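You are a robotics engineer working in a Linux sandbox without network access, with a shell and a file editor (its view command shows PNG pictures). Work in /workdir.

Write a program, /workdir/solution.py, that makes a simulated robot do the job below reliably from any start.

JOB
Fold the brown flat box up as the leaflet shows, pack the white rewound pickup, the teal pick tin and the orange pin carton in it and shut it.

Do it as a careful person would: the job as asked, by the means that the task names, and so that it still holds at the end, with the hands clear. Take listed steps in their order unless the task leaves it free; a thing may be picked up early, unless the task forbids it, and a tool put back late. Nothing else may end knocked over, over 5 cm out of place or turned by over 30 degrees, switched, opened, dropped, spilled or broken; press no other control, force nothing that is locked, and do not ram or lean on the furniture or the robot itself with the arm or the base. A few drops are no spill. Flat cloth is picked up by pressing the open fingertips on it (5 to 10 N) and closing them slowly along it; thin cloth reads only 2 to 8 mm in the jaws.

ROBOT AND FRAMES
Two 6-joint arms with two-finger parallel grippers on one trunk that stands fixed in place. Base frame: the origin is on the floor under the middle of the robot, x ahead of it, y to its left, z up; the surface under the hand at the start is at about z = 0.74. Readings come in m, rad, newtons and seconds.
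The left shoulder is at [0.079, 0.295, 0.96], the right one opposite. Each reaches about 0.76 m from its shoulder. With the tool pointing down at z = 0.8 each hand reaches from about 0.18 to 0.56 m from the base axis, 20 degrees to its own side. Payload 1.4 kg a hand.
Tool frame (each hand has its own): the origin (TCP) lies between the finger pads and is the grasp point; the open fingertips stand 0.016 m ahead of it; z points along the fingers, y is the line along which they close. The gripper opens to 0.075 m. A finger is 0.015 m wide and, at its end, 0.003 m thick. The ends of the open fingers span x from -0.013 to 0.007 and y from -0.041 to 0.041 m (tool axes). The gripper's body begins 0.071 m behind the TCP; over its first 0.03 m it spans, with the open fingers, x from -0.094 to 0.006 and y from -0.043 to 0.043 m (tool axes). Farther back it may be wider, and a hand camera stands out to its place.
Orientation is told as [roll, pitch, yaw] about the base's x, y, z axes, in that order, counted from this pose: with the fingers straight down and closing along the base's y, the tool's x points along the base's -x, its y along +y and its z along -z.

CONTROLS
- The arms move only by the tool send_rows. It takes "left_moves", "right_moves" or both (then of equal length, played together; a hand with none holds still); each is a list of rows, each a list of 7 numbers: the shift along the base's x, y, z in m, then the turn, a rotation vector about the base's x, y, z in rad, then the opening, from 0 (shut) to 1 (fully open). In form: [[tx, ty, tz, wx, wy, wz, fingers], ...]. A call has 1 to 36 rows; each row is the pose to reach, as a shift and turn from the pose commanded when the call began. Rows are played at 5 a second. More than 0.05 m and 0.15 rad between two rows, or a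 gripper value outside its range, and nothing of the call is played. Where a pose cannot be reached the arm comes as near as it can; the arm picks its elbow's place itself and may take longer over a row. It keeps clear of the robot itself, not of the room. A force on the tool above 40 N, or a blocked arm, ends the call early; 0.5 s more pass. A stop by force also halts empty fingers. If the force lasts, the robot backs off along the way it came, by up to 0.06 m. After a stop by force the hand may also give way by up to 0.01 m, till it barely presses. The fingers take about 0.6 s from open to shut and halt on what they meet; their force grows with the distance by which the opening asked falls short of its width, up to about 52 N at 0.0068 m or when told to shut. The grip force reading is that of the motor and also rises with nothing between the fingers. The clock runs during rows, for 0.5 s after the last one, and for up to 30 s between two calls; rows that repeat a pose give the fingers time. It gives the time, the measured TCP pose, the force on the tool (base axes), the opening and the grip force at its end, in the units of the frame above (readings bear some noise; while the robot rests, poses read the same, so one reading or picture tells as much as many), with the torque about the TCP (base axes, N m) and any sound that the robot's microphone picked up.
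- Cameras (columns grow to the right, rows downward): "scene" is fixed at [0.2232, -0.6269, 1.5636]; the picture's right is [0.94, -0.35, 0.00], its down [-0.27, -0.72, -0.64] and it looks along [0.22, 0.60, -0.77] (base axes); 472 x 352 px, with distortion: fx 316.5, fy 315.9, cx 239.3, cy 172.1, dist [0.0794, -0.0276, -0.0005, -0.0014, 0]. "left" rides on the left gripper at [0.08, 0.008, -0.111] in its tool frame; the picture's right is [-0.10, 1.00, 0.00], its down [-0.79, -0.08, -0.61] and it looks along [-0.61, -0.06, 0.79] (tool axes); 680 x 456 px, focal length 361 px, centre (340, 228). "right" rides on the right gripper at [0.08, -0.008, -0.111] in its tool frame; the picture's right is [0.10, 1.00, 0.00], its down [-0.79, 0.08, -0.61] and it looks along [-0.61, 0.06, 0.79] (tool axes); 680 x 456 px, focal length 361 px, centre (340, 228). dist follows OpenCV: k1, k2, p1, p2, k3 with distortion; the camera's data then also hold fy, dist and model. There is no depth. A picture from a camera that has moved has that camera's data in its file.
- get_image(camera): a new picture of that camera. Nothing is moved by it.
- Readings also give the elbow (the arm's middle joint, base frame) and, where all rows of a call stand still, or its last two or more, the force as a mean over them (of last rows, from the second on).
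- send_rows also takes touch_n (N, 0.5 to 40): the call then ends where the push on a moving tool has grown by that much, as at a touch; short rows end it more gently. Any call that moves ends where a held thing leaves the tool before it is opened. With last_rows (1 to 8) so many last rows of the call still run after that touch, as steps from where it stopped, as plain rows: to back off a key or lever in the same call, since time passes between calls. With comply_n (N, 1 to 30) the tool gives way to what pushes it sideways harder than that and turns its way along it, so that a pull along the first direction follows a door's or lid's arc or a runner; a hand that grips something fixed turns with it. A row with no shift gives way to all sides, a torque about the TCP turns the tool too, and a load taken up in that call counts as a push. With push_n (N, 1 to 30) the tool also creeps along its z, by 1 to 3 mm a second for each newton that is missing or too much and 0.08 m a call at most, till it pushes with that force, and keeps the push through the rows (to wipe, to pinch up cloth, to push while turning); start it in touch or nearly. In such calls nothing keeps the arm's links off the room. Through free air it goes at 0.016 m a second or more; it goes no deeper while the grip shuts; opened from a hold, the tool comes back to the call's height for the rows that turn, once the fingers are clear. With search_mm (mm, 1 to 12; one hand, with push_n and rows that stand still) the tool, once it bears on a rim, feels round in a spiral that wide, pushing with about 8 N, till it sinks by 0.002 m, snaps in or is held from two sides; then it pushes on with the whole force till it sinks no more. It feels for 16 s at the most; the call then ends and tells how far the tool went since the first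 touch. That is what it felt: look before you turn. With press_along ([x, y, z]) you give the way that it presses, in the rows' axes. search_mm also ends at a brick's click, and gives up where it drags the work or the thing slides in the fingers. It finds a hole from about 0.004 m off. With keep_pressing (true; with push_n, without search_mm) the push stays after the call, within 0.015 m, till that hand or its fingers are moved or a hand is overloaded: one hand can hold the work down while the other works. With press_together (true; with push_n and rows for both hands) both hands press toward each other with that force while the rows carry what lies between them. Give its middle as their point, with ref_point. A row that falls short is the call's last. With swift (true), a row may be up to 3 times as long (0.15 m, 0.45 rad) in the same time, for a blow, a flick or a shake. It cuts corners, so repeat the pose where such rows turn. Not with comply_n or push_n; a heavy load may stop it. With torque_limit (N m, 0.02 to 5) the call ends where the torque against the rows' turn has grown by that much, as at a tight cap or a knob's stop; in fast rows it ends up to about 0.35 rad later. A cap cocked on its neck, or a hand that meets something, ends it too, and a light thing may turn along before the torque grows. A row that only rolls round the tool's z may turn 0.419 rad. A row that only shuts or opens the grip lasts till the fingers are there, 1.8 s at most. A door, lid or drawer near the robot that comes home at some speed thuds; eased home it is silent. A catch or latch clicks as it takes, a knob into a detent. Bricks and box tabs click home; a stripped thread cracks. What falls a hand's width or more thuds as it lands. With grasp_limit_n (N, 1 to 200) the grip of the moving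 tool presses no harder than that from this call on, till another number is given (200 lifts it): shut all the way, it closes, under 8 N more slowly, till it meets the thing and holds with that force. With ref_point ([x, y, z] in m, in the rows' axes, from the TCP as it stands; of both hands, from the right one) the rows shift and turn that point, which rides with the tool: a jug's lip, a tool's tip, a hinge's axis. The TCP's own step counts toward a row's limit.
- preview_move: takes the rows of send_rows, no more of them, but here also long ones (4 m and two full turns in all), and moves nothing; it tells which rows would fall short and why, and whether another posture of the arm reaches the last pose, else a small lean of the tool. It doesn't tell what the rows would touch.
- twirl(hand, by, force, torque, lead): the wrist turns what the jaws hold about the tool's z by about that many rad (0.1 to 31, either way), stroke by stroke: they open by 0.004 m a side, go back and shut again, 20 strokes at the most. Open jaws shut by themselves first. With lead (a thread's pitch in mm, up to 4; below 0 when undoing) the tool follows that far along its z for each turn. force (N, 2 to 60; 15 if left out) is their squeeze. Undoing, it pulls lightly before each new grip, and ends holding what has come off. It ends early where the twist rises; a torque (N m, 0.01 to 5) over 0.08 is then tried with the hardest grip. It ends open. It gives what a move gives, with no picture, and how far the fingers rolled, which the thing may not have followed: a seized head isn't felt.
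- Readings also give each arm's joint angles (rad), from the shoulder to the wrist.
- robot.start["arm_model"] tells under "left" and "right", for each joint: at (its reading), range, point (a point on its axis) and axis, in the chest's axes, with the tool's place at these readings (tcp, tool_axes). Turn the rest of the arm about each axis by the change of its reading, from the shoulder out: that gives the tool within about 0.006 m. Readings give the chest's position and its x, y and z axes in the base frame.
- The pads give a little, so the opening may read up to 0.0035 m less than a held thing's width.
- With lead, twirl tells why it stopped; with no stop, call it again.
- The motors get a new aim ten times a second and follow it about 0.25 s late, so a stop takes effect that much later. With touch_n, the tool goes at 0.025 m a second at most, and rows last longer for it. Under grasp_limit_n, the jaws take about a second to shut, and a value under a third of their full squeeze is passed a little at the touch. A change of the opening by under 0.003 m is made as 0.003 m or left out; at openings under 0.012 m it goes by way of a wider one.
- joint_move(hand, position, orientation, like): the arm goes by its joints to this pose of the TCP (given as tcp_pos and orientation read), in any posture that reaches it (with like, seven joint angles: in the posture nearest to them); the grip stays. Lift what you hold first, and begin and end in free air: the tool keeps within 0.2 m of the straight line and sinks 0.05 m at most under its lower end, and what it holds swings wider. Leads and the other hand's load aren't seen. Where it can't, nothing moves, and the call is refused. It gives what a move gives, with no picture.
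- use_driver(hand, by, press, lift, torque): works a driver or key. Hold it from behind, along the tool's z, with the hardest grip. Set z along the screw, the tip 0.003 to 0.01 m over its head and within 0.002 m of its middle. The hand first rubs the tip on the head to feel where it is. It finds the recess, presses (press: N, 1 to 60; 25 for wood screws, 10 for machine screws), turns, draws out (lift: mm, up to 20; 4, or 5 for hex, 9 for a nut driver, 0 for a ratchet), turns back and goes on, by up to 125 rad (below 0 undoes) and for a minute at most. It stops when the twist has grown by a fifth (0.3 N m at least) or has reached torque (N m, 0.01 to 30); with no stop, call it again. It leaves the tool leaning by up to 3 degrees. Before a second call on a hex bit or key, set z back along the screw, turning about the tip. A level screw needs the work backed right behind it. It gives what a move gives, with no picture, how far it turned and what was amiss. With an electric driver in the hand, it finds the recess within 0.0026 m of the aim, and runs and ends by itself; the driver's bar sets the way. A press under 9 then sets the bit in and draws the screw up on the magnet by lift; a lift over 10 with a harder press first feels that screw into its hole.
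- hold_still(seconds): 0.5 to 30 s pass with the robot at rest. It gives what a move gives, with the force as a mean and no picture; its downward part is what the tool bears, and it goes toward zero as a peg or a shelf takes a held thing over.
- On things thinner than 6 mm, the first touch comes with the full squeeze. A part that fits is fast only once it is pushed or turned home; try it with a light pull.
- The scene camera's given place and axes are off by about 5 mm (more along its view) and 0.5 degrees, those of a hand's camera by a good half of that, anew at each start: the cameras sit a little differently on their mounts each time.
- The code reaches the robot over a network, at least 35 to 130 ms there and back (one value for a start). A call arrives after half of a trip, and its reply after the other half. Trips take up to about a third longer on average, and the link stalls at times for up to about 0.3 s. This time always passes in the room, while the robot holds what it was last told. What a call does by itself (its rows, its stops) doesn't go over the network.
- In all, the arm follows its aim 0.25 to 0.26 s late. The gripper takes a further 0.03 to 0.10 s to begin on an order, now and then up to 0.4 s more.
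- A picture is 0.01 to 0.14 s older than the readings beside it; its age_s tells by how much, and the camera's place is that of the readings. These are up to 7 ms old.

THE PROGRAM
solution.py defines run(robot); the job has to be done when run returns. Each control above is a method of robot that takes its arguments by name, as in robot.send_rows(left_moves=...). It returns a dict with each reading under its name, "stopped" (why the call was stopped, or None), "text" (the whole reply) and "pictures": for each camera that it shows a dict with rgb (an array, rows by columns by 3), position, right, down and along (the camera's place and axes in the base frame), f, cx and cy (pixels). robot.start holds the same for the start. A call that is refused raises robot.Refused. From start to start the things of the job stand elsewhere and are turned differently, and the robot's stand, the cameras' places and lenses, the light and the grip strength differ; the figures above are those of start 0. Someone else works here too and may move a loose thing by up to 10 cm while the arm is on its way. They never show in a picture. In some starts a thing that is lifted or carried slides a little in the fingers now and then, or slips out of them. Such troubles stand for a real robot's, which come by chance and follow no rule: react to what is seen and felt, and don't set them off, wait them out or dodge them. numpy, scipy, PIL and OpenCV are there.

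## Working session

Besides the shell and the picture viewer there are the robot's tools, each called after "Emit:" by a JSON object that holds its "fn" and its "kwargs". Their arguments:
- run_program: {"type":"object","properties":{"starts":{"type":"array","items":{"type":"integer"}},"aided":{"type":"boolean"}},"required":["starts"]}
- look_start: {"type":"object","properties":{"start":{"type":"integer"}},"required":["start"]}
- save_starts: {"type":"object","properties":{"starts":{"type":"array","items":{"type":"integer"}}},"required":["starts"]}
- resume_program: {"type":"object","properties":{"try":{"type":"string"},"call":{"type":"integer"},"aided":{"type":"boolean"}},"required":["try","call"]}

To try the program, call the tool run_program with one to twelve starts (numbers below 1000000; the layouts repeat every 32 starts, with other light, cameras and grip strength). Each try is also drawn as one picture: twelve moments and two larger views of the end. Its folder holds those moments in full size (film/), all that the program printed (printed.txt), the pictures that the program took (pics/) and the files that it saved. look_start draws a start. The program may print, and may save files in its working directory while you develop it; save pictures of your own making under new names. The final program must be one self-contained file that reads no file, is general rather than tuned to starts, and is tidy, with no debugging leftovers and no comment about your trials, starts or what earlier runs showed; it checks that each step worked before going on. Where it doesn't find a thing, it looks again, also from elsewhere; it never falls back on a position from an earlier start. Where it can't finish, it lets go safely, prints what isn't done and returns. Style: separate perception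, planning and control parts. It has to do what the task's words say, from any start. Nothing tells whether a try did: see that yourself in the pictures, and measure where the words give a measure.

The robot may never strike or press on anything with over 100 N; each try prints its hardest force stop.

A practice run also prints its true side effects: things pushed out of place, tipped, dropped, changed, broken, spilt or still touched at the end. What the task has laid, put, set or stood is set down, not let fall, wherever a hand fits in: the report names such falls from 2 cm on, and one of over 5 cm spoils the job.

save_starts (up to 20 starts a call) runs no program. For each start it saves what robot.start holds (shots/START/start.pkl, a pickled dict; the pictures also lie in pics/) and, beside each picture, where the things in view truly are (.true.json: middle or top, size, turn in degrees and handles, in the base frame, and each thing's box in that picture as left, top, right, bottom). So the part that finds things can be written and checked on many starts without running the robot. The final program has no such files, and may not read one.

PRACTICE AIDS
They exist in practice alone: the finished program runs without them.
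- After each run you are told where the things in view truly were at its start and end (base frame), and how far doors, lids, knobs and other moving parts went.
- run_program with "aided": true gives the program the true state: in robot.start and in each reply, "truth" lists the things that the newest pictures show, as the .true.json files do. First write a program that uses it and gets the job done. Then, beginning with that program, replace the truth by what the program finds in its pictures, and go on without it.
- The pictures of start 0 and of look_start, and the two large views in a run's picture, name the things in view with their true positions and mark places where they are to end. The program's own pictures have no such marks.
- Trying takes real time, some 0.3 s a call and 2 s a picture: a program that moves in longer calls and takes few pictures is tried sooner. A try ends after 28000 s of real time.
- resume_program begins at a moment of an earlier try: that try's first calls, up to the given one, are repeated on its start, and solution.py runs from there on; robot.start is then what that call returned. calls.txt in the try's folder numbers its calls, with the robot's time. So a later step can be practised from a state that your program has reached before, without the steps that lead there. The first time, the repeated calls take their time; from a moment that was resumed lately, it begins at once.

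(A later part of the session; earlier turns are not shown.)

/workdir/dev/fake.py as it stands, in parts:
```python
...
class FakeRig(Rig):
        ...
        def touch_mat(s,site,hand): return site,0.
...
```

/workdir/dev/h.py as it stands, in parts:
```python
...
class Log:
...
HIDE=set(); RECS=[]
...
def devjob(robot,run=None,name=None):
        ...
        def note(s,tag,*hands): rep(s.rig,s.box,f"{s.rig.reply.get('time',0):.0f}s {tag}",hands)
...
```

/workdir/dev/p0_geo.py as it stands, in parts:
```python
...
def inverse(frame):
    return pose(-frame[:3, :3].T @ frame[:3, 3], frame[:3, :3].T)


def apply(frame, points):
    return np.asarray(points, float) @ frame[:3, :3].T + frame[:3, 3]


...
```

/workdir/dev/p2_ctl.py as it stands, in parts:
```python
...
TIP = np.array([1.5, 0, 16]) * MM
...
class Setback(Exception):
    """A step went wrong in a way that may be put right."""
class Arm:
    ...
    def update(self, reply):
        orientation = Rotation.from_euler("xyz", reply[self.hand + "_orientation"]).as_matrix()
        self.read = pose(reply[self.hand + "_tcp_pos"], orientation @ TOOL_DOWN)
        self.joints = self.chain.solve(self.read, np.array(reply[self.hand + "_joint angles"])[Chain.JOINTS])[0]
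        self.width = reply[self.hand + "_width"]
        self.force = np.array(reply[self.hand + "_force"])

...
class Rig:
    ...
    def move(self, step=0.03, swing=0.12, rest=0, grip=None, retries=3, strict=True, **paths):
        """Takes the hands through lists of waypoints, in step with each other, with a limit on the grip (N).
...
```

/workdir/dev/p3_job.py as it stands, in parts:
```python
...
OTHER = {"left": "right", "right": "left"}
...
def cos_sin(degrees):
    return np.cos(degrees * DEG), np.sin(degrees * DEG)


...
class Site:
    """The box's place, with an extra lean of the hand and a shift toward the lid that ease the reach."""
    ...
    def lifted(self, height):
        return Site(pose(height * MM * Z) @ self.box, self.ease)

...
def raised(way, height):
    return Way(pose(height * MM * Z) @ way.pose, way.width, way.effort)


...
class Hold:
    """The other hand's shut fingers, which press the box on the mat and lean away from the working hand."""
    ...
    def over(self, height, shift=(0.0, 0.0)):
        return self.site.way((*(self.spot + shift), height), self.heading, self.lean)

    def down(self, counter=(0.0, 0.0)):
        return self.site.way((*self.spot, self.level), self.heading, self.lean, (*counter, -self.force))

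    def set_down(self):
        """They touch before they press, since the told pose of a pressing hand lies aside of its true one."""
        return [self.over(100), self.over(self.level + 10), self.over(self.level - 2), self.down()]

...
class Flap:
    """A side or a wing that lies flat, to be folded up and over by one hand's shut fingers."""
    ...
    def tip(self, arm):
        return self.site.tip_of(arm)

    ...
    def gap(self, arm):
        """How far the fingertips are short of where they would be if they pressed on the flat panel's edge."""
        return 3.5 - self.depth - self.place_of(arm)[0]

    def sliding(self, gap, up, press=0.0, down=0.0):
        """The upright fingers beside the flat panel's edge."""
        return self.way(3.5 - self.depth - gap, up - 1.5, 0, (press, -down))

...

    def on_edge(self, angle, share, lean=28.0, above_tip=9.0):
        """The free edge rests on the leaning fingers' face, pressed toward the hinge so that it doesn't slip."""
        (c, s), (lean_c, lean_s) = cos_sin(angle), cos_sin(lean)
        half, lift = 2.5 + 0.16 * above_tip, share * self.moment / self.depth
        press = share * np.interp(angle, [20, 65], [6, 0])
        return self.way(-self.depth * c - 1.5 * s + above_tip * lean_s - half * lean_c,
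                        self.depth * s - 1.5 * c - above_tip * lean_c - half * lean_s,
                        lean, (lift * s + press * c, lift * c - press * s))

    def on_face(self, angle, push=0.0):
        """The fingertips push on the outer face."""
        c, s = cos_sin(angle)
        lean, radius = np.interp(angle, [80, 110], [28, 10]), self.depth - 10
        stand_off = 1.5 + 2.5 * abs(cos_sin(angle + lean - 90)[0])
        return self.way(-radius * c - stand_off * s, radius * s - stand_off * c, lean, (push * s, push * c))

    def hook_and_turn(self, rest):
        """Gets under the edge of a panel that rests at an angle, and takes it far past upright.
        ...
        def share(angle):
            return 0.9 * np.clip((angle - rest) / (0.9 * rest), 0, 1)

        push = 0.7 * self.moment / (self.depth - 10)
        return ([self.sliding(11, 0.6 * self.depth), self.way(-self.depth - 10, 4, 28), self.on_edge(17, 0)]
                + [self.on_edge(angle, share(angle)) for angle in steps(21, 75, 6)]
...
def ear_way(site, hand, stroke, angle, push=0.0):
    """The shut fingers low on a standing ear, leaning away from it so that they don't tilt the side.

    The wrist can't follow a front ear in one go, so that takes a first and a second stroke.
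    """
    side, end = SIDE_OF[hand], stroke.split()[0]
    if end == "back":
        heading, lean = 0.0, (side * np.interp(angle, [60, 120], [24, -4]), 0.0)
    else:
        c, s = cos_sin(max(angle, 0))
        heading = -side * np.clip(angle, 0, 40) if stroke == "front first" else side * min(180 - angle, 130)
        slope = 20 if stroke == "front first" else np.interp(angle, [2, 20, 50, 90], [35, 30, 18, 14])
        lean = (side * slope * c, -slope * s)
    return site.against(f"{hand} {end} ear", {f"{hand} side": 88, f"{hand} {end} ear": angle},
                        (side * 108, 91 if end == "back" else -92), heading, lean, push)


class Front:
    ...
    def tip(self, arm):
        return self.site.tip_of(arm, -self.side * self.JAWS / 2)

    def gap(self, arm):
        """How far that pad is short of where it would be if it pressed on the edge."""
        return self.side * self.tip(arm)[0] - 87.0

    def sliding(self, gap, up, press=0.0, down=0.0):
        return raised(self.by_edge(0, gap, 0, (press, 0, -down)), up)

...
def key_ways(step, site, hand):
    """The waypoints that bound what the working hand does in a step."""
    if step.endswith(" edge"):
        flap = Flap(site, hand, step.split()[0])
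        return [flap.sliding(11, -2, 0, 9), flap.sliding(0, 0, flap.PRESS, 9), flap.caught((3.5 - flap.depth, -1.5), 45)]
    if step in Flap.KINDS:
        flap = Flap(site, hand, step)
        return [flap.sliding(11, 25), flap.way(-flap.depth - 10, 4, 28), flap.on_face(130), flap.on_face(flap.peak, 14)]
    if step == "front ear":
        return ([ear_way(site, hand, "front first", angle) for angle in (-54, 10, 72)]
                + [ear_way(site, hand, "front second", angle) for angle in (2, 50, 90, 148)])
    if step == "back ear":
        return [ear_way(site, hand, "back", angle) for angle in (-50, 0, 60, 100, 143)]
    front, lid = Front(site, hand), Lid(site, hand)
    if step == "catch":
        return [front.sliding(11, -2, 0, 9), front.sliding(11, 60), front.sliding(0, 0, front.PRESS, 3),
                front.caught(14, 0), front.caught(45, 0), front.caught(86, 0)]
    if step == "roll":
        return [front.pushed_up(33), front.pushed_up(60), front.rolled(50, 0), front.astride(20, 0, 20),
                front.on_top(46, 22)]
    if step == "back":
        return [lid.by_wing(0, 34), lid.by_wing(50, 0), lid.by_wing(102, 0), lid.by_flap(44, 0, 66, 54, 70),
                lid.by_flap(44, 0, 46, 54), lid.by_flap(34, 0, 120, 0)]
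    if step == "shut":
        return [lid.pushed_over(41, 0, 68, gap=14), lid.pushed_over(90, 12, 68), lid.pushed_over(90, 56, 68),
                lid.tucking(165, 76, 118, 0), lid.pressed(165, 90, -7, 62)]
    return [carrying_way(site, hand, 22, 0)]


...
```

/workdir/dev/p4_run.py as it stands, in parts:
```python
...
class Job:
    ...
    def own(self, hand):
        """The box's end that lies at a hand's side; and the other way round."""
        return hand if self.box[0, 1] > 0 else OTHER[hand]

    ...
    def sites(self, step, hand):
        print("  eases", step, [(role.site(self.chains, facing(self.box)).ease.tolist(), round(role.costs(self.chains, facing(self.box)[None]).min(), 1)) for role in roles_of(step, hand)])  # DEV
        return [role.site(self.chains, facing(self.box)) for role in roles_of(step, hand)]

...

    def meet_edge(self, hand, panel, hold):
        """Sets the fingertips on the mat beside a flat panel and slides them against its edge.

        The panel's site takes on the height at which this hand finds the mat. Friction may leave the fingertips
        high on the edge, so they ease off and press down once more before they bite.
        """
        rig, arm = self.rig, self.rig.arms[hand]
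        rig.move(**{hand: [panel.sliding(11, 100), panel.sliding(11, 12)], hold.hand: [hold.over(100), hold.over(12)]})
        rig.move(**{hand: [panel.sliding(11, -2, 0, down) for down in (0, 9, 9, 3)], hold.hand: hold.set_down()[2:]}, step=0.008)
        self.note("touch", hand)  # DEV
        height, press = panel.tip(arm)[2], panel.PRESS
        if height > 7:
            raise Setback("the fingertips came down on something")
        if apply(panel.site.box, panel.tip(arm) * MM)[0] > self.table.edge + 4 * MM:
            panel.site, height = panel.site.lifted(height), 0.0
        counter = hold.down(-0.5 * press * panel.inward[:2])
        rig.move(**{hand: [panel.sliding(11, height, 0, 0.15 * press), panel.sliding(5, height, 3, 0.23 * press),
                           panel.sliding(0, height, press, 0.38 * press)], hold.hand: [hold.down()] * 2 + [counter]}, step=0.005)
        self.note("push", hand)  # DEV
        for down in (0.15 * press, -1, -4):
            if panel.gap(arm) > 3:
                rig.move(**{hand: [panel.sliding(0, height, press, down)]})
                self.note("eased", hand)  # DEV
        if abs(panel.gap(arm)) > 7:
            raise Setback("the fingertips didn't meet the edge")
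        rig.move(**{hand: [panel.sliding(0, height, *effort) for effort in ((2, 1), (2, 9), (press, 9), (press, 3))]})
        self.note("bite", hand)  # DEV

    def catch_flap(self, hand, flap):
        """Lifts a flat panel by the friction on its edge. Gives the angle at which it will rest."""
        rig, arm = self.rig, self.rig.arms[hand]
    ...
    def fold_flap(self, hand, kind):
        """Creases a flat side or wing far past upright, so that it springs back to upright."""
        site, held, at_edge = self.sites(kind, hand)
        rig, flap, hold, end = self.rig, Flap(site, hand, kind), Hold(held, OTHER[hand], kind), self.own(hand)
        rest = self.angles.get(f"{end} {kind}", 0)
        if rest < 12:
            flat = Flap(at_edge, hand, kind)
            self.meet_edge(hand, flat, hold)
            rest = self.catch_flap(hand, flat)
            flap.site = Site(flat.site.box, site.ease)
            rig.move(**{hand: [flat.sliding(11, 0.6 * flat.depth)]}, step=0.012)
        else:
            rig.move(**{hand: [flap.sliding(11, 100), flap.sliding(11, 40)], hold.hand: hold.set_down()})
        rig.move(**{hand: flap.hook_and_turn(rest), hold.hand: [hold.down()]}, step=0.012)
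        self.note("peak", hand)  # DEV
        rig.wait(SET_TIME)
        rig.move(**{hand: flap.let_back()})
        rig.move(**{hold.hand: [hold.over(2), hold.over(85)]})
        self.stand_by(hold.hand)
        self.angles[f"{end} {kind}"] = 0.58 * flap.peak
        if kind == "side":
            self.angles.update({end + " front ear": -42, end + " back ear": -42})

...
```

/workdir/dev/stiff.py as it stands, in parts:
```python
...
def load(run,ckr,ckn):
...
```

```bash
cd /workdir; sed -E 's/ box\[[^]]*\] -?[0-9]+ t0//' runs/082_start47/log.txt; cat runs/082_start47/cks.txt; ls runs/082_start47/film runs/082_start47/pics
```

```text
  eases wing [([0.0, -7.0, 0.0], np.float64(0.2)), ([0.0, 0.0, 0.0], np.float64(0.0)), ([0.0, -7.0, 0.0], np.float64(0.2))]
[174] 518s touch:  |r tip[135.5, 162.7, -4.1] P[0.1, -0.1, -1.8] w0
[175] 519s push:  |r tip[125.1, 160.3, -4.6] P[-13.0, 1.8, -6.4] w0
[176] 522s bite:  |r tip[125.7, 161.6, -3.9] P[-13.9, 2.7, -6.4] w0
[177] 525s caught 41 42: rw=44 |r tip[116.3, 161.8, 19.8] P[-13.5, 1.4, -5.4] w0
[178] 526s rest 20: rw=19 |r tip[135.8, 164.2, 16.9] P[-0.2, -0.2, 0.4] w0
[179] 527s 0 aim[135.  166.   17.2] f[0. 0. 0.]: rw=19 |r tip[135.9, 164.1, 16.6] P[-0.2, -0.4, 0.9] w0
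[180] 529s 1 aim[137.5 166.    1.4] f[0. 0. 0.]: rw=19 |r tip[136.8, 167.1, 3.0] P[-1.0, 0.2, -0.6] w0
[181] 530s 2 aim[125.6 166.   -3.5] f[0. 0. 0.]: rw=18 |r tip[128.3, 165.8, -3.8] P[-2.2, 0.9, -1.3] w0
[183] 531s 3 aim[124.9 166.   -1.1] f[-0.4 -0.   0.2]: rw=19 |r tip[127.9, 166.1, -2.1] P[-2.4, 0.9, -0.9] w0
[184] 532s 4 aim[123.6 166.    2.4] f[-2.6  0.   1.1]: rw=26 |r tip[125.3, 166.2, 2.2] P[-3.2, -0.0, 0.8] w0
[185] 533s 5 aim[121.8 166.    5.7] f[-4.5 -0.   1.8]: rw=38 |r tip[121.2, 166.2, 8.5] P[-5.0, 0.6, 0.2] w0
[186] 534s 6 aim[119.8 166.    8.8] f[-5.8  0.   2.2]: rw=54 |r tip[115.0, 166.6, 15.4] P[-7.1, 2.2, -1.7] w0
[187] 534s 7 aim[117.4 166.   11.6] f[-5.5 -0.   2.1]: rw=58 |r tip[113.1, 166.7, 16.4] P[-5.5, 1.2, -0.2] w0
[188] 535s 8 aim[114.8 166.   14.2] f[-5.2 -0.   2. ]: rw=66 |r tip[109.3, 166.7, 19.1] P[-4.6, 1.0, 0.1] w0
[189] 536s 9 aim[111.8 166.   16.6] f[-5.  -0.   2.1]: rw=76 |r tip[104.8, 167.6, 23.5] P[-3.6, 0.2, 0.6] w0
[190] 537s 10 aim[108.7 166.   18.6] f[-4.9 -0.   2.2]: rw=81 |r tip[102.1, 167.1, 25.0] P[-3.9, 0.5, 0.4] w0
[191] 538s 11 aim[105.4 166.   20.2] f[-5.   0.   1.9]: rw=90 |r tip[97.9, 167.5, 27.4] P[-4.7, 1.3, -0.8] w0
[193] 539s 12 aim[101.9 166.   21.5] f[-5.1 -0.   1.4]: rw=97 |r tip[93.7, 167.0, 28.1] P[-3.0, 0.0, 0.3] w0
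[194] 539s 13 aim[100.2 166.   21.8] f[-5.1 -0.   0.9]: rw=101 |r tip[90.9, 168.0, 30.5] P[-2.6, -0.3, -0.4] w0
[196] 540s 14 aim[ 94.7 166.   23. ] f[-5.2  0.  -0.2]: rw=50 |r tip[76.5, 164.3, 32.1] P[0.4, -0.5, 0.1] w0
[197] 542s 15 aim[ 89. 166.  23.] f[-5.   0.  -1.3]: rw=50 |r tip[70.4, 162.3, 26.8] P[0.0, 0.3, -0.3] w0
[198] 542s 16 aim[ 83.3 166.   21.6] f[-4.6 -0.  -2.4]: rw=50 |r tip[67.4, 160.7, 22.4] P[-0.2, 0.8, -1.1] w0
[199] 543s 17 aim[ 78.  166.   18.9] f[-4.  -0.  -3.3]: rw=50 |r tip[66.0, 159.1, 17.7] P[0.4, -0.3, -0.1] w0
[200] 544s 18 aim[ 76.  166.   17.5] f[-4.5 -0.  -4.5]: rw=50 |r tip[63.1, 156.8, 13.2] P[-0.2, -0.0, -0.5] w0
[201] 545s 19 aim[ 73.8 166.   15.5] f[-5.  -0.  -6.2]: rw=50 |r tip[61.0, 153.5, 6.6] P[-0.1, 0.0, -0.4] w0
[202] 546s 20 aim[ 71.8 166.   13.2] f[-5.1  0.  -8. ]: rw=50 |r tip[60.5, 150.0, 0.4] P[-0.1, -0.0, -0.4] w0
[203] 547s 21 aim[ 70.1 166.   10.7] f[-4.9 -0.  -9.8]: rw=50 |r tip[60.7, 148.7, -2.3] P[0.2, 0.1, -2.2] w0
[204] 547s 22 aim[ 68.7 166.    8. ] f[ -4.3   0.  -11.7]: rw=50 |r tip[61.0, 147.9, -4.1] P[-0.3, 0.5, -5.3] w0
[205] 548s 23 aim[ 67.7 166.    5.2] f[ -3.4   0.  -13.6]: rw=50 |r tip[61.7, 147.7, -5.5] P[-0.4, 2.1, -10.0] w0
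hook 178
runs/082_start47/film:
00_0s.png
01_25s.png
02_50s.png
03_90s.png
04_121s.png
05_160s.png
06_190s.png
07_256s.png
08_327s.png
09_407s.png
10_508s.png
11_548s.png

runs/082_start47/pics:
212_right.json
212_right.png
222_scene.json
222_scene.png
232_scene.json
232_scene.png
235_scene.json
235_scene.png
```

```bash
cd /workdir; for r in runs/080_start{32,33,35,36,41,42} runs/081_*; do echo "$(basename $r): $(grep -E '^(side|ears|catch|roll|wing|back|shut|carton|tin|pickup): ' $r/log.txt | cut -c1-70 | sort | uniq -c | tr -s ' ' | tr '\n' ';')"; done; grep -h "peak:" runs/081_*/log.txt | grep -vE "(lw|rw)=" | sed -E 's/ box\[[^]]*\] -?[0-9]+ t0//; s/(lfe|rfe|lbe|rbe)=-?[0-9]+ //g' | cut -c1-120 | head -30
```

```text
080_start32:  1 back: not yet as it should be: back; 1 back: stopped in row 16 (right hand): the force on the tool passed its; 1 ears: not yet as it should be: right side; 1 wing: not yet as it should be: right wing;
080_start33:  1 ears: not yet as it should be: left side;
080_start35:  2 catch: the finger lost the inner wall's edge;
080_start36: 
080_start41:  1 back: the left hand is out of reach at [0.6 0.1 0.9]; 1 ears: not yet as it should be: left side; 2 wing: not yet as it should be: left wing;
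080_start42:  3 wing: not yet as it should be: right wing; 1 wing: the fingertips lost the edge;
081_start34:  2 side: the fingertips lost the edge; 1 wing: the fingertips lost the edge;
081_start39: 
081_start43:  2 catch: the finger lost the inner wall's edge; 1 side: the fingertips lost the edge;
081_start44:  1 catch: the finger lost the inner wall's edge; 4 tin: it isn't where it was; 1 wing: the fingertips lost the edge;
081_start45:  1 catch: the finger lost the inner wall's edge; 1 side: the fingertips lost the edge;
081_start46:  1 catch: the finger lost the inner wall's edge;
081_start47:  1 side: the fingertips lost the edge; 4 wing: not yet as it should be: right wing;
081_start48:  1 wing: the fingertips didn't meet the edge;
081_start49:  3 pickup: left hand out of reach, approached as far as the arm can: row ; 1 pickup: the jaws didn't shut on it as they should;
081_start50:  1 side: the fingertips lost the edge;
081_start52:  4 ears: left hand out of reach, approached as far as the arm can: row 25;
081_start56:  4 ears: left hand out of reach, approached as far as the arm can: row 25;
[58] 142s peak: LS=147 |l tip[-70.3, -1.4, 17.1] P[6.7, -0.1, -17.4] w0
[82] 214s peak: LS=90 RS=146 |r tip[68.5, -3.0, 14.8] P[-5.5, 0.6, -15.8] w0
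[38] 90s peak: LS=147 |l tip[-68.8, -2.5, 14.9] P[5.6, 0.8, -16.8] w0
[62] 166s peak: LS=90 RS=147 |r tip[69.5, -3.5, 15.5] P[-6.0, 0.8, -16.7] w0
[37] 94s peak: LS=147 |l tip[-70.2, -2.2, 17.0] P[7.2, 0.1, -18.7] w0
[74] 199s peak: LS=90 RS=147 |r tip[68.5, -2.8, 16.2] P[-6.1, 0.7, -17.0] w0
[37] 94s peak: LS=148 |l tip[-69.8, -3.1, 16.9] P[7.4, -0.4, -20.4] w0
[61] 171s peak: LS=90 RS=147 |r tip[68.5, -2.1, 16.6] P[-5.9, 0.3, -17.4] w0
[50] 122s peak: RS=148 |r tip[72.8, -0.3, 14.5] P[-6.7, -0.4, -15.5] w0
[74] 192s peak: LS=147 RS=90 |l tip[-69.2, -3.9, 17.7] P[6.3, 0.3, -17.0] w0
[38] 98s peak: LS=146 |r tip[-68.6, 3.2, 13.8] P[5.2, -0.6, -14.9] w0
[74] 210s peak: LS=90 RS=148 |r tip[69.1, -3.7, 16.7] P[-6.5, 0.4, -18.3] w0
[38] 97s peak: LS=147 |l tip[-70.1, -2.3, 15.2] P[5.9, 0.2, -15.2] w0
[75] 199s peak: LS=90 RS=148 |r tip[68.1, -2.3, 14.6] P[-5.4, 0.6, -16.6] w0
[37] 88s peak: LS=147 |l tip[-69.0, -2.4, 13.6] P[5.2, 0.4, -14.9] w0
[53] 138s peak: LS=92 RS=148 |r tip[71.3, -3.2, 16.4] P[-6.9, 0.3, -17.4] w0
[37] 98s peak: LS=148 |l tip[-68.8, -3.8, 16.8] P[6.3, 0.1, -19.0] w0
[54] 150s peak: LS=92 RS=147 |r tip[69.9, -2.7, 14.3] P[-6.1, 0.5, -16.0] w0
[50] 123s peak: RS=147 |r tip[72.1, -1.4, 14.6] P[-7.1, -0.1, -16.8] w0
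[74] 195s peak: LS=147 RS=90 |l tip[-70.4, -3.6, 15.4] P[6.0, 0.3, -15.4] w0
[37] 93s peak: RS=147 |r tip[70.1, -2.6, 16.3] P[-6.6, 0.7, -18.5] w0
[61] 169s peak: LS=148 RS=90 |l tip[-70.0, -3.3, 16.9] P[8.0, -0.0, -21.9] w0
[37] 92s peak: LS=148 |l tip[-69.3, -2.5, 17.4] P[7.2, -0.1, -22.0] w0
[61] 163s peak: LS=90 RS=147 |r tip[68.8, -2.1, 15.4] P[-5.8, 0.4, -16.8] w0
```

```bash
cd /workdir; for r in runs/081_start{34,43,44,45,47,48,50}; do echo "== $r"; grep -E -B9 -A6 '^(side|wing): the finger' $r/log.txt | grep -E "touch|push|eased|bite|caught|^side|^wing|fit" | sed -E 's/ box\[[^]]*\] -?[0-9]+ t0//; s/(lfe|rfe|lbe|rbe|FW|top|IW)=-?[0-9]+ //g; s/, /,/g; s/^\[[0-9]+\] [0-9]+s//' | cut -c1-120; done
```

```text
== runs/081_start34
  [30] fit side l n195 s0.98 d[0.8,-1.2,-0.1] -0.0 
side left 0
 touch:  |l tip[-146.7,-0.8,-0.7] P[0.1,0.1,-4.9] w0
 push:  |l tip[-137.2,-0.7,0.3] P[13.2,0.2,-6.8] w0
 bite: LS=2 |l tip[-137.1,-0.4,2.1] P[14.1,-0.3,-7.3] w0
 caught 41 107: LS=11 |l tip[-84.1,9.6,34.2] P[0.0,0.0,1.5] w0
side: the fingertips lost the edge
  [43] fit side l n184 s0.98 d[0.5,-0.2,0.3] -0.1 LS?=8/11 lfe?=1/0 lbe?=-1/0
side left 1
 touch: LS=11 |l tip[-146.4,-0.8,-0.9] P[0.2,0.0,-4.6] w0
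 push: LS=12 |l tip[-138.3,-1.5,0.9] P[13.5,0.2,-7.3] w0
 bite: LS=14 |l tip[-137.9,-1.3,3.2] P[15.0,-0.5,-9.9] w0
 caught 41 83: LS=93 |l tip[-98.5,-0.2,35.5] P[4.4,1.8,-3.2] w0
side: the fingertips lost the edge
  [56] fit side l n184 s0.99 d[-0.2,-0.4,-0.1] -0.1 LS?=48/48 lfe?=-0/0 lbe?=-0/0
side left 2
  [64] fit side l n213 s0.98 d[-0.9,1.6,0.2] 0.2 LS?=92/92 lfe?=-42/-42 lbe?=-40/-42
  [160] fit roll l n122 s0.90 d[0.4,-1.2,0.5] 0.0 
  [163] fit wing l n207 s0.90 d[-2.7,-0.3,-0.1] 0.0 
wing left 0
 touch: LS=90 RS=90 |l tip[-136.0,165.3,-0.4] P[0.3,0.8,-5.0] w0
 push: LS=90 RS=90 |l tip[-124.9,163.6,0.0] P[13.2,0.7,-6.1] w0
 bite: LS=90 RS=90 |l tip[-125.5,164.3,1.3] P[14.0,1.2,-6.0] w0
 caught 41 124: LS=90 RS=90 |l tip[-70.7,166.7,30.1] P[0.3,0.5,-1.2] w0
wing: the fingertips lost the edge
  [176] fit wing l n206 s0.88 d[-0.4,-0.1,-0.6] -0.0 lw?=2/0
wing left 1
 touch: LS=90 RS=90 |l tip[-135.3,165.8,-0.6] P[0.4,0.9,-5.2] w0
 push: LS=90 RS=90 |l tip[-124.8,164.1,-0.2] P[13.5,2.1,-8.3] w0
== runs/081_start43
  [54] fit side r n198 s0.97 d[-1.3,1.9,0.9] 0.5 
side right 0
 touch: LS=90 |r tip[145.5,0.3,-1.5] P[0.2,-0.1,-3.6] w0
 push: LS=90 |r tip[134.8,-0.3,-0.9] P[-12.3,0.4,-5.7] w0
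 bite: LS=90 |r tip[134.6,0.0,-0.2] P[-12.8,-0.2,-3.6] w0
 caught 41 101: LS=90 RS=11 |r tip[85.2,7.0,30.8] P[-1.0,0.1,-1.8] w0
side: the fingertips lost the edge
  [67] fit side r n191 s0.97 d[-0.5,-1.3,0.1] 0.2 RS?=7/11 rfe?=2/0 rbe?=2/0
side right 1
 touch: LS=90 RS=11 |r tip[147.3,1.2,-1.3] P[0.2,-0.1,-3.8] w0
 push: LS=90 RS=12 |r tip[135.0,0.8,-0.2] P[-12.9,0.1,-7.0] w0
== runs/081_start44
  [150] fit roll l n123 s0.93 d[1.7,0.0,-0.1] -0.1 
  [153] fit wing l n217 s0.98 d[-4.3,-0.8,-1.0] -0.0 
wing left 0
 touch: LS=90 RS=90 |l tip[-132.6,165.5,0.2] P[-0.0,0.8,-5.3] w0
 push: LS=90 RS=90 |l tip[-123.8,163.9,0.6] P[13.0,1.0,-6.7] w0
 bite: LS=90 RS=90 |l tip[-80.6,166.8,5.9] P[1.7,0.4,-1.3] w0
 caught 41 124: LS=90 RS=90 |l tip[-24.5,166.7,35.9] P[-0.1,0.4,-0.7] w0
wing: the fingertips lost the edge
  [166] fit wing l n216 s0.95 d[-0.7,0.3,-1.0] 0.0 lw?=2/0
wing left 1
 touch: LS=90 RS=90 |l tip[-134.1,164.1,-1.6] P[0.1,0.3,-3.4] w0
 push: LS=90 RS=90 |l tip[-124.5,162.5,-1.3] P[12.9,1.8,-7.5] w0
== runs/081_start45
  [30] fit side r n220 s0.99 d[-0.5,0.4,-0.0] 0.0 
side right 0
 touch:  |r tip[148.4,-0.5,-1.3] P[-0.1,0.0,-3.4] w0
 push:  |r tip[137.7,-0.3,0.3] P[-13.9,-0.1,-7.5] w0
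 bite: RS=3 |r tip[137.4,-0.2,2.9] P[-14.7,-0.9,-8.3] w0
 caught 41 114: RS=3 |r tip[78.2,8.5,37.7] P[0.6,0.1,0.4] w0
side: the fingertips lost the edge
  [43] fit side r n219 s0.98 d[-0.3,-2.1,-0.2] 0.2 RS?=2/3 rfe?=-0/0 rbe?=0/0
side right 1
 touch: RS=3 |r tip[146.7,-1.3,-1.1] P[0.3,0.3,-2.9] w0
 push: RS=3 |r tip[138.4,-0.9,0.3] P[-14.8,0.0,-9.7] w0
== runs/081_start47
  [55] fit side r n238 s0.97 d[-4.6,-0.3,1.0] 0.5 
side right 0
 touch: LS=90 |r tip[145.9,-0.4,-3.8] P[0.4,0.0,-0.7] w0
 push: LS=90 |r tip[136.2,-1.1,-3.0] P[-12.6,0.4,-5.5] w0
 bite: LS=90 RS=1 |r tip[136.7,-0.6,-2.1] P[-13.4,0.1,-5.8] w0
 caught 41 106: LS=90 RS=3 |r tip[84.4,7.4,28.2] P[0.1,0.0,0.3] w0
side: the fingertips lost the edge
  [68] fit side r n207 s0.97 d[-0.4,0.5,1.3] -0.0 RS?=3/3 rfe?=1/0 rbe?=-0/0
side right 1
 touch: LS=90 RS=3 |r tip[147.2,0.0,-3.4] P[0.2,0.2,-2.3] w0
 push: LS=90 RS=4 |r tip[137.5,-1.0,-2.7] P[-13.0,0.2,-5.7] w0
== runs/081_start48
 caught 51 35: LS=90 RS=90 lw=34 |l tip[-116.8,164.4,17.6] P[13.3,-2.4,-1.7] w0
 caught 57 35: LS=90 RS=90 lw=35 |l tip[-116.7,164.2,17.5] P[12.9,-4.0,-0.9] w0
  [149] fit wing l n217 s0.95 d[-1.2,0.9,-0.2] 0.0 lw?=103/102
  [152] fit wing r n227 s0.94 d[-1.4,-0.5,-0.6] 0.3 
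wing right 0
 touch: LS=90 RS=90 lw=102 |r tip[134.4,164.6,0.9] P[-0.3,1.7,-6.5] w0
 push: LS=90 RS=90 lw=102 |r tip[114.0,162.4,3.1] P[-11.1,2.0,-7.7] w0
wing: the fingertips didn't meet the edge
  [163] fit wing r n226 s0.93 d[1.1,0.3,-0.7] -0.1 rw?=1/0
wing right 1
 touch: LS=90 RS=90 lw=102 |r tip[134.8,164.7,-1.2] P[-0.2,0.9,-4.6] w0
 push: LS=90 RS=90 lw=102 |r tip[125.8,162.8,-0.7] P[-13.8,2.2,-8.3] w0
== runs/081_start50
  [30] fit side r n232 s1.00 d[-1.1,-0.3,-0.0] 0.1 
side right 0
 touch:  |r tip[148.8,-0.6,-1.9] P[-0.1,0.2,-2.9] w0
 push:  |r tip[137.1,-0.6,-0.6] P[-12.5,0.2,-4.2] w0
 bite:  |r tip[137.3,-0.0,-0.2] P[-14.0,-0.4,-5.8] w0
 caught 41 112: RS=4 |r tip[80.3,8.2,33.3] P[1.1,-0.1,2.2] w0
side: the fingertips lost the edge
  [43] fit side r n232 s1.00 d[-0.7,-1.7,-0.1] 0.3 RS?=3/4 rfe?=0/0 rbe?=-0/0
side right 1
 touch: RS=4 |r tip[147.2,-1.4,-2.1] P[0.0,0.1,-2.5] w0
 push: RS=5 |r tip[138.2,-1.9,-0.0] P[-14.4,0.3,-9.4] w0
```

```bash
cd /workdir; python3 - <<'E'
s=open('dev/p3_job.py').read()
s=s.replace('''    def on_edge(self, angle, share, lean=28.0, above_tip=9.0):
        """The free edge rests on the leaning fingers' face, pressed toward the hinge so that it doesn't slip."""
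        (c, s), (lean_c, lean_s) = cos_sin(angle), cos_sin(lean)
''','''    def on_edge(self, angle, share, lean=28.0):
        """The free edge rests on the leaning fingers' face, pressed toward the hinge so that it doesn't slip."""
        (c, s), (lean_c, lean_s) = cos_sin(angle), cos_sin(lean)
        above_tip = np.interp(angle, [30, 60], [9, 15])
''')
s=s.replace("lean, radius = np.interp(angle, [80, 110], [28, 10]), self.depth - 10","lean, radius = np.interp(angle, [80, 110], [28, 10]), self.depth - np.interp(angle, [110, 150], [15, 10])")
s=s.replace('''            return 0.9 * np.clip((angle - rest) / (0.9 * rest), 0, 1)

        push = 0.7 * self.moment / (self.depth - 10)
''','''            return np.interp(angle, [35, 60], [0.85, 0.65]) * np.clip((angle - rest) / (0.9 * rest), 0, 1)

        push = self.moment / (self.depth - 8)
''')
s=s.replace('''        slope = 20 if stroke == "front first" else np.interp(angle, [2, 20, 50, 90], [35, 30, 18, 14])
        lean = (side * slope * c, -slope * s)
''','''        slope = 20 if stroke == "front first" else np.interp(angle, [2, 20, 50, 90], [35, 30, 18, 14])
        along = 0 if stroke == "front first" else np.interp(angle, [2, 24, 60, 110], [0, 14, 14, 0])
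        lean = (side * (slope * c + along * s), along * c - slope * s)
''')
s=s.replace('''        return ([ear_way(site, hand, "front first", angle) for angle in (-54, 10, 72)]
                + [ear_way(site, hand, "front second", angle) for angle in (2, 50, 90, 148)])''','''        return ([ear_way(site, hand, "front first", angle) for angle in (-54, -20, 72)]
                + [ear_way(site, hand, "front second", angle) for angle in (2, 24, 54, 90, 148)])''')
open('dev/p3_job.py','w').write(s)
s=open('dev/p4_run.py').read()
a=s.index("    def meet_edge("); b=s.index("        counter = hold.down(")
s=s[:a]+'''    def touch_mat(self, hand, panel, hold):
        """Sets the fingertips down beside a panel. Its site takes on the height at which this hand finds the mat.

        Gives the height that they have in it, which is below zero where the panel overhangs the table.
        """
        rig, arm = self.rig, self.rig.arms[hand]
        touch = [panel.sliding(11, -2, 0, down) for down in (0, 9, 9, 3)]
        rig.move(**{hand: [panel.sliding(11, 100), panel.sliding(11, 12)], hold.hand: [hold.over(100), hold.over(12)]})
        rig.move(**{hand: touch, hold.hand: hold.set_down()[2:]}, step=0.008)
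        self.note("touch", hand)  # DEV
        height = panel.tip(arm)[2]
        if height > 7:
            raise Setback("the fingertips came down on something")
        if apply(panel.site.box, panel.tip(arm) * MM)[0] < self.table.edge + 4 * MM:
            return height
        if height < -3:
            rig.move(**{hand: [raised(way, height) for way in touch[1:]]})
            self.note("touch2", hand)  # DEV
        panel.site = panel.site.lifted(panel.tip(arm)[2])
        return 0.0

    def meet_edge(self, hand, panel, hold):
        """Slides the fingertips over the mat against a flat panel's edge.

        Friction may leave them high on the edge, so they ease off and press down once more before they bite.
        """
        rig, arm = self.rig, self.rig.arms[hand]
        height, press = self.touch_mat(hand, panel, hold), panel.PRESS
'''+s[b:]
s=s.replace('''        self.note("bite", hand)  # DEV
''','''        self.note("bite", hand)  # DEV
        if abs(panel.gap(arm)) > 7:
            raise Setback("the fingertips rode over the edge")
''')
s=s.replace('''        if rest < 12:
            flat = Flap(at_edge, hand, kind)
            self.meet_edge(hand, flat, hold)
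            rest = self.catch_flap(hand, flat)
            flap.site = Site(flat.site.box, site.ease)
            rig.move(**{hand: [flat.sliding(11, 0.6 * flat.depth)]}, step=0.012)
        else:
            rig.move(**{hand: [flap.sliding(11, 100), flap.sliding(11, 40)], hold.hand: hold.set_down()})
        rig.move(**{hand: flap.hook_and_turn(rest), hold.hand: [hold.down()]}, step=0.012)
''','''        if rest < 12:
            self.meet_edge(hand, flat, hold)
            rest = self.catch_flap(hand, flat)
        else:
            self.touch_mat(hand, flat, hold)
        flap = Flap(Site(flat.site.box, site.ease), hand, kind)
        rig.move(**{hand: [flat.sliding(11, 0.6 * flat.depth), *flap.hook_and_turn(rest)], hold.hand: [hold.down()]}, step=0.012)
''')
s=s.replace("rig, flap, hold, end = self.rig, Flap(site, hand, kind), Hold(held, OTHER[hand], kind), self.own(hand)","rig, flat, hold, end = self.rig, Flap(at_edge, hand, kind), Hold(held, OTHER[hand], kind), self.own(hand)")
open('dev/p4_run.py','w').write(s)
E
cat > solution.py <<'E'
import sys; sys.path.insert(0,'/workdir/dev')
from h import *
from p3_job import *
import p4_run
@main
def run(robot):
    j=devjob(robot,'082_start47','hook'); HIDE.update(['LS','RS','lfe','rfe','lbe','rbe','FW','top','IW','lw'])
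    hand,kind='right','wing'; self=j
    site, held, at_edge = self.sites(kind, hand)
    rig, flap, hold, end = self.rig, Flap(site.lifted(-4.1), hand, kind), Hold(held, OTHER[hand], kind), self.own(hand)
    for i,w in enumerate(flap.hook_and_turn(20)):
        rig.move(**{hand:[w], hold.hand: [hold.down()]}, step=0.012)
        j.note(f'{i} aim{(apply(inverse(j.box)@w.pose,TIP)*1000).round(1)} f{w.effort@j.box[:3,:3]}',hand)
E
```

```text
(no output)
```

Emit:
{"fn": "resume_program", "kwargs": {"try": "082_start47", "call": 178, "aided": true}}

```text
start 47: the program ran to its end; ended at 548 s after 24 calls; force stops 0; side effects: flat box lid is still touched; flat box right dust is still touched; picture: runs/083_start47/film.png
truly, at the start (base frame, m): brown flat box middle [0.444, 0.07, 0.741], turned -101.0 degrees; white rewound pickup middle [0.395, 0.305, 0.749], turned -68.0 degrees; brown flat box inside top [0.446, 0.07, 0.743], turned -101.0 degrees; teal pick tin middle [0.558, -0.139, 0.748], turned -168.0 degrees; orange pin carton middle [0.393, -0.137, 0.748], turned 55.0 degrees; brown flat box inner wall middle [0.319, 0.093, 0.741], turned to -0.0 degrees (shut 90.0, open 0.0); brown flat box wall top middle [0.343, 0.089, 0.741], turned to -0.0 degrees (shut 90.0, open 0.0); black amplifier knob middle [0.35, -0.42, 0.749], turned -130.0 degrees; black amplifier knob middle [0.35, -0.48, 0.749], turned -105.0 degrees; brown flat box front wall middle [0.367, 0.084, 0.741], turned to -0.0 degrees (shut 90.0, open 0.0); rectifier valve middle [0.408, -0.331, 0.794], turned -55.0 degrees; brown flat box left front ear middle [0.387, 0.201, 0.741], turned to -0.0 degrees (shut 90.0, open 0.0); brown flat box right front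 ear middle [0.344, -0.031, 0.741], turned to -0.0 degrees (shut 90.0, open 0.0); small valve middle [0.408, -0.279, 0.778], turned -90.0 degrees; brown flat box left side middle [0.466, 0.186, 0.741], turned to 0.0 degrees (shut 90.0, open 0.0); power valve middle [0.47, -0.331, 0.788], turned -70.0 degrees
truly, at the end (base frame, m): brown flat box middle [0.386, 0.07, 0.742], turned -87.0 degrees; white rewound pickup middle [0.395, 0.305, 0.749], turned -68.0 degrees; brown flat box inside top [0.387, 0.07, 0.743], turned -87.0 degrees; teal pick tin middle [0.558, -0.139, 0.748], turned -168.0 degrees; orange pin carton middle [0.454, -0.139, 0.748], turned 56.0 degrees; brown flat box right lid wing middle [0.543, 0.001, 0.744], turned to 172.0 degrees (shut 90.0, open 0.0); brown flat box left lid wing middle [0.535, 0.167, 0.757], turned to 101.5 degrees (shut 90.0, open 0.0); brown flat box lid middle [0.537, 0.078, 0.741], turned to 0.1 degrees (shut 90.0, open 0.0); brown flat box back wall middle [0.464, 0.074, 0.741], turned to -0.2 degrees (shut 90.0, open 0.0); brown flat box left back ear middle [0.438, 0.145, 0.763], turned to 83.9 degrees (shut 90.0, open 0.0); brown flat box lid flap middle [0.605, 0.082, 0.741], turned to 0.3 degrees (shut 90.0, open 0.0); brown flat box right back ear middle [0.449, 0.001, 0.762], turned to 75.8 degrees (shut 90.0, open 0.0); brown flat box left side middle [0.381, 0.166, 0.763], turned to 90.1 degrees (shut 90.0, open 0.0); brown flat box right side middle [0.391, -0.026, 0.763], turned to 91.6 degrees (shut 90.0, open 0.0); brown flat box left front ear middle [0.329, 0.136, 0.763], turned to 89.5 degrees (shut 90.0, open 0.0); brown flat box wall top middle [0.332, 0.067, 0.785], turned to 89.6 degrees (shut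 90.0, open 0.0)
truly, parts that move: brown flat box inner wall turns from 90 (shut) to 0 (open) degrees: -0 at the start, -0 to 89.4 on the way, 89.4 at the end; brown flat box wall top turns from 90 (shut) to 0 (open) degrees: -0 at the start, -0 to 89.6 on the way, 89.6 at the end; brown flat box front wall turns from 90 (shut) to 0 (open) degrees: -0 at the start, -0 to 89.3 on the way, 89.3 at the end; brown flat box left front ear turns from 90 (shut) to 0 (open) degrees: -0 at the start, -0 to 89.5 on the way, 89.5 at the end; brown flat box right front ear turns from 90 (shut) to 0 (open) degrees: -0 at the start, -0 to -0 on the way, -0 at the end; brown flat box left side turns from 90 (shut) to 0 (open) degrees: 0 at the start, 0 to 90.1 on the way, 90.1 at the end; brown flat box right side turns from 90 (shut) to 0 (open) degrees: 91.7 at the start, 91.6 to 91.7 on the way, 91.6 at the end; brown flat box right back ear turns from 90 (shut) to 0 (open) degrees: 75.8 at the start, 75.8 to 75.8 on the way, 75.8 at the end
[202] 548s 23 aim[ 67.7 166.    5.2] f[ -3.4   0.  -13.6]: rw=172 box[386, 70, 742] -87 t0 |r tip[63.6, 156.5, -1.9] P[-1.3, 0.5, -10.5] w0
```

```bash
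cd /workdir; sed -E 's/ box\[[^]]*\] -?[0-9]+ t0//' runs/083_start47/log.txt
```

```text
  eases wing [([0.0, -7.0, 0.0], np.float64(0.2)), ([0.0, 0.0, 0.0], np.float64(0.0)), ([0.0, -7.0, 0.0], np.float64(0.2))]
[179] 527s 0 aim[135.  166.   17.2] f[0. 0. 0.]: rw=19 |r tip[136.0, 164.1, 16.3] P[-0.2, -0.3, 0.8] w0
[180] 529s 1 aim[137.5 166.    1.4] f[0. 0. 0.]: rw=19 |r tip[137.2, 166.1, 2.4] P[-1.0, 0.8, -1.1] w0
[181] 530s 2 aim[125.6 166.   -3.5] f[0. 0. 0.]: rw=18 |r tip[128.5, 165.7, -3.6] P[-1.7, 1.1, -1.6] w0
[182] 531s 3 aim[124.9 166.   -1.1] f[-0.4  0.   0.2]: rw=18 |r tip[128.4, 165.9, -2.9] P[-1.6, 0.3, -0.1] w0
[183] 532s 4 aim[123.6 166.    2.4] f[-2.4  0.   1. ]: rw=26 |r tip[125.6, 166.0, 2.0] P[-2.8, -0.2, 0.9] w0
[184] 533s 5 aim[121.6 166.    5.1] f[-4.2  0.   1.6]: rw=37 |r tip[121.4, 165.8, 7.7] P[-5.2, 0.9, -0.2] w0
[185] 534s 6 aim[119.2 166.    7.1] f[-5.2 -0.   2. ]: rw=43 |r tip[119.1, 165.9, 10.3] P[-7.6, 2.6, -1.9] w0
[186] 534s 7 aim[116.4 166.    8.8] f[-4.7  0.   1.8]: rw=44 |r tip[118.5, 166.2, 11.0] P[-7.6, 2.7, -2.4] w0
[187] 535s 8 aim[113.4 166.   10.2] f[-4.2  0.   1.6]: rw=51 |r tip[116.0, 166.2, 13.2] P[-7.4, 3.3, -3.6] w0
[188] 536s 9 aim[110.1 166.   11.4] f[-3.7 -0.   1.6]: rw=61 |r tip[111.2, 166.9, 15.7] P[-6.7, 2.9, -3.4] w0
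[189] 537s 10 aim[106.7 166.   12.8] f[-3.5 -0.   1.6]: rw=71 |r tip[105.6, 167.1, 17.5] P[-5.2, 1.8, -1.9] w0
[190] 538s 11 aim[103.4 166.   14.5] f[-3.6  0.   1.4]: rw=79 |r tip[101.6, 167.1, 18.6] P[-4.8, 1.3, -1.3] w0
[191] 538s 12 aim[ 99.9 166.   15.8] f[-3.7  0.   1. ]: rw=87 |r tip[98.5, 167.2, 19.2] P[-4.2, 0.3, -0.5] w0
[192] 539s 13 aim[ 99.4 166.   16.9] f[-4.9 -0.   0.9]: rw=92 |r tip[96.3, 167.1, 20.6] P[-5.2, 0.7, -0.7] w0
[193] 540s 14 aim[ 94.9 166.   18. ] f[-5.   0.  -0.2]: rw=108 |r tip[88.6, 166.0, 22.4] P[-3.8, 1.0, -1.9] w0
[194] 541s 15 aim[ 90.3 166.   18.2] f[-4.8 -0.  -1.3]: rw=121 |r tip[83.2, 165.7, 20.9] P[-3.1, 0.9, -2.2] w0
[195] 542s 16 aim[ 85.2 166.   18. ] f[-4.4 -0.  -2.3]: rw=130 |r tip[78.8, 165.4, 19.1] P[-2.8, 0.2, -2.2] w0
[196] 543s 17 aim[ 79.6 166.   17. ] f[-3.8  0.  -3.2]: rw=138 |r tip[76.0, 165.0, 16.4] P[-2.5, -0.4, -2.0] w0
[197] 544s 18 aim[ 77.4 166.   16.2] f[-4.4  0.  -4.4]: rw=147 |r tip[72.3, 164.1, 13.2] P[-2.7, -0.7, -2.0] w0
[198] 544s 19 aim[ 74.7 166.   14.8] f[-4.9 -0.  -6.1]: rw=158 |r tip[67.7, 161.8, 9.2] P[-2.2, -0.4, -2.6] w0
[199] 545s 20 aim[ 72.1 166.   13. ] f[-5.  -0.  -7.9]: rw=169 |r tip[63.9, 159.3, 4.6] P[-1.3, -1.2, -2.1] w0
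[200] 546s 21 aim[ 70.1 166.   10.7] f[-4.8  0.  -9.8]: rw=172 |r tip[63.0, 157.9, 1.3] P[-1.1, -1.3, -3.4] w0
[201] 547s 22 aim[ 68.7 166.    8. ] f[ -4.3  -0.  -11.7]: rw=172 |r tip[63.4, 157.3, 0.1] P[-0.4, -1.6, -5.2] w0
[202] 548s 23 aim[ 67.7 166.    5.2] f[ -3.4   0.  -13.6]: rw=172 |r tip[63.6, 156.5, -1.9] P[-1.3, 0.5, -10.5] w0
```

```bash
cd /workdir; grep -lE "^(tin|carton|pickup): .*left the tool" runs/*/log.txt; grep -hE "^(tin|carton|pickup): " runs/0[78]*/log.txt | cut -c1-100 | sort | uniq -c; grep -h "in box" runs/08[01]*/log.txt | cut -c1-80 | sort -k3,3 -s | awk '{print}' | head -70; python3 - <<'E'
import pickle,numpy as np
L=pickle.load(open('/workdir/tmp/layouts.pkl','rb'))
for f in ('white rewound pickup','teal pick tin','orange pin carton'):
    P=np.array([L[k][f]['centre'][:2] for k in range(32) if f in L[k]]); print(f,len(P),P.min(0),P.max(0))
E
```

```text
      3 carton: it isn't where it was
      1 carton: the jaws didn't shut on it as they should
      6 pickup: it isn't where it was
      3 pickup: left hand out of reach, approached as far as the arm can: row 4 (row 4: the arm would meet t
      1 pickup: the jaws didn't shut on it as they should
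      4 tin: it isn't where it was
  in box carton [-10.    6.9] 91.8373858316908 1.0767133678242167
  in box carton [-8.2 10.3] 90.51445667114186 1.1104887114200288
  in box carton [-11.1   6.8] -89.2272297669452 1.0159885028482278
  in box carton [-11.8  13.3] 90.26530142657928 0.9010731797340237
  in box carton [-9.2  8.8] 90.96282695190685 0.9257454038386136
  in box carton [2.2 4.1] 88.70487100150415 1.0303749989574988
  in box carton [-11.4   2.7] 89.59099088989237 1.1881784333832184
  in box carton [-13.5   1.5] 89.38335088216598 1.0188619255830018
  in box carton [-11.5   6.5] 90.66619212244858 0.9677803344931665
  in box carton [-8.8  4.8] 90.0351803169004 0.9959563901348343
  in box carton [-10.4   6.8] -90.31145780243048 0.9145798859918712
  in box carton [-14.7   4. ] -90.03130352199291 0.8821069744270417
  in box carton [-9.3  6.3] 90.0164243491282 0.907737396846162
  in box carton [-5.3  5.2] 88.48582637373458 1.450142503956149
  in box pickup [-60.1   2.8] 90.57296504340204 0.7791621825090707
  in box pickup [-58.2   5.6] 89.4193920697305 0.7573369454271193
  in box pickup [-58.2   5.6] 89.68294444166598 0.8386415280793046
  in box pickup [-57.4   6.3] -89.91005747696596 0.5839942164469819
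  in box pickup [-56.2   7.6] -87.86073938991933 1.853463299594562
  in box pickup [-56.9   3.9] 89.5693235871448 0.6625381828488424
  in box pickup [-59.9   1.6] 89.63366256107562 0.6287436092480495
  in box pickup [-60.4   4.8] 90.64504337389054 0.677088557909596
  in box pickup [-59.8   5.7] 91.82151460278237 1.2581470978320457
  in box pickup [-57.1   6.7] 89.6002864469663 0.6149002476368308
  in box pickup [-57.    6.7] 89.62923083497444 0.6310748278146817
  in box pickup [-58.8   4.6] 89.69016287660847 0.6348079448409306
  in box pickup [-58.7   5.2] 89.68053402723213 0.791768025381689
  in box pickup [-56.7   5.3] 89.62890048367105 0.5694818813357124
  in box pickup [-56.7   5.1] -89.84606159407032 0.9087624295882227
  in box pickup [-59.3   3.4] 89.50732909444297 0.7559026963240882
  in box pickup [-58.7   4.9] 90.74837506481492 1.5926236942733658
  in box tin [48.6  8. ] 83.56993573662807 0.7417210757876068
  in box tin [43.9  2.6] -129.63031683377946 0.7054361874039725
  in box tin [47.7  4. ] -125.99973756297861 0.6486596139097999
  in box tin [48.7  8.3] -135.685614955354 0.758112412036155
  in box tin [48.3 13.7] -165.01217000068445 0.7013883583883149
  in box tin [49.   4.3] -127.49257506740673 0.7537512169098635
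  in box tin [50.   6.2] 103.66461828585048 0.7237242425612379
  in box tin [52.2 10.4] -140.01511765895754 0.6656841696105512
  in box tin [47.5  7. ] -106.848034232029 0.6081947260042616
  in box tin [47.8  4.9] -113.81188295946274 1.1975820888504023
  in box tin [45.2  4.3] 154.68915735990947 0.7377663555616377
  in box tin [43.2  5.3] 95.9290395725112 0.6525274562303538
white rewound pickup 32 [0.276 0.113] [0.612 0.359]
teal pick tin 32 [ 0.32  -0.335] [ 0.685 -0.054]
orange pin carton 32 [ 0.235 -0.343] [ 0.578 -0.076]
```

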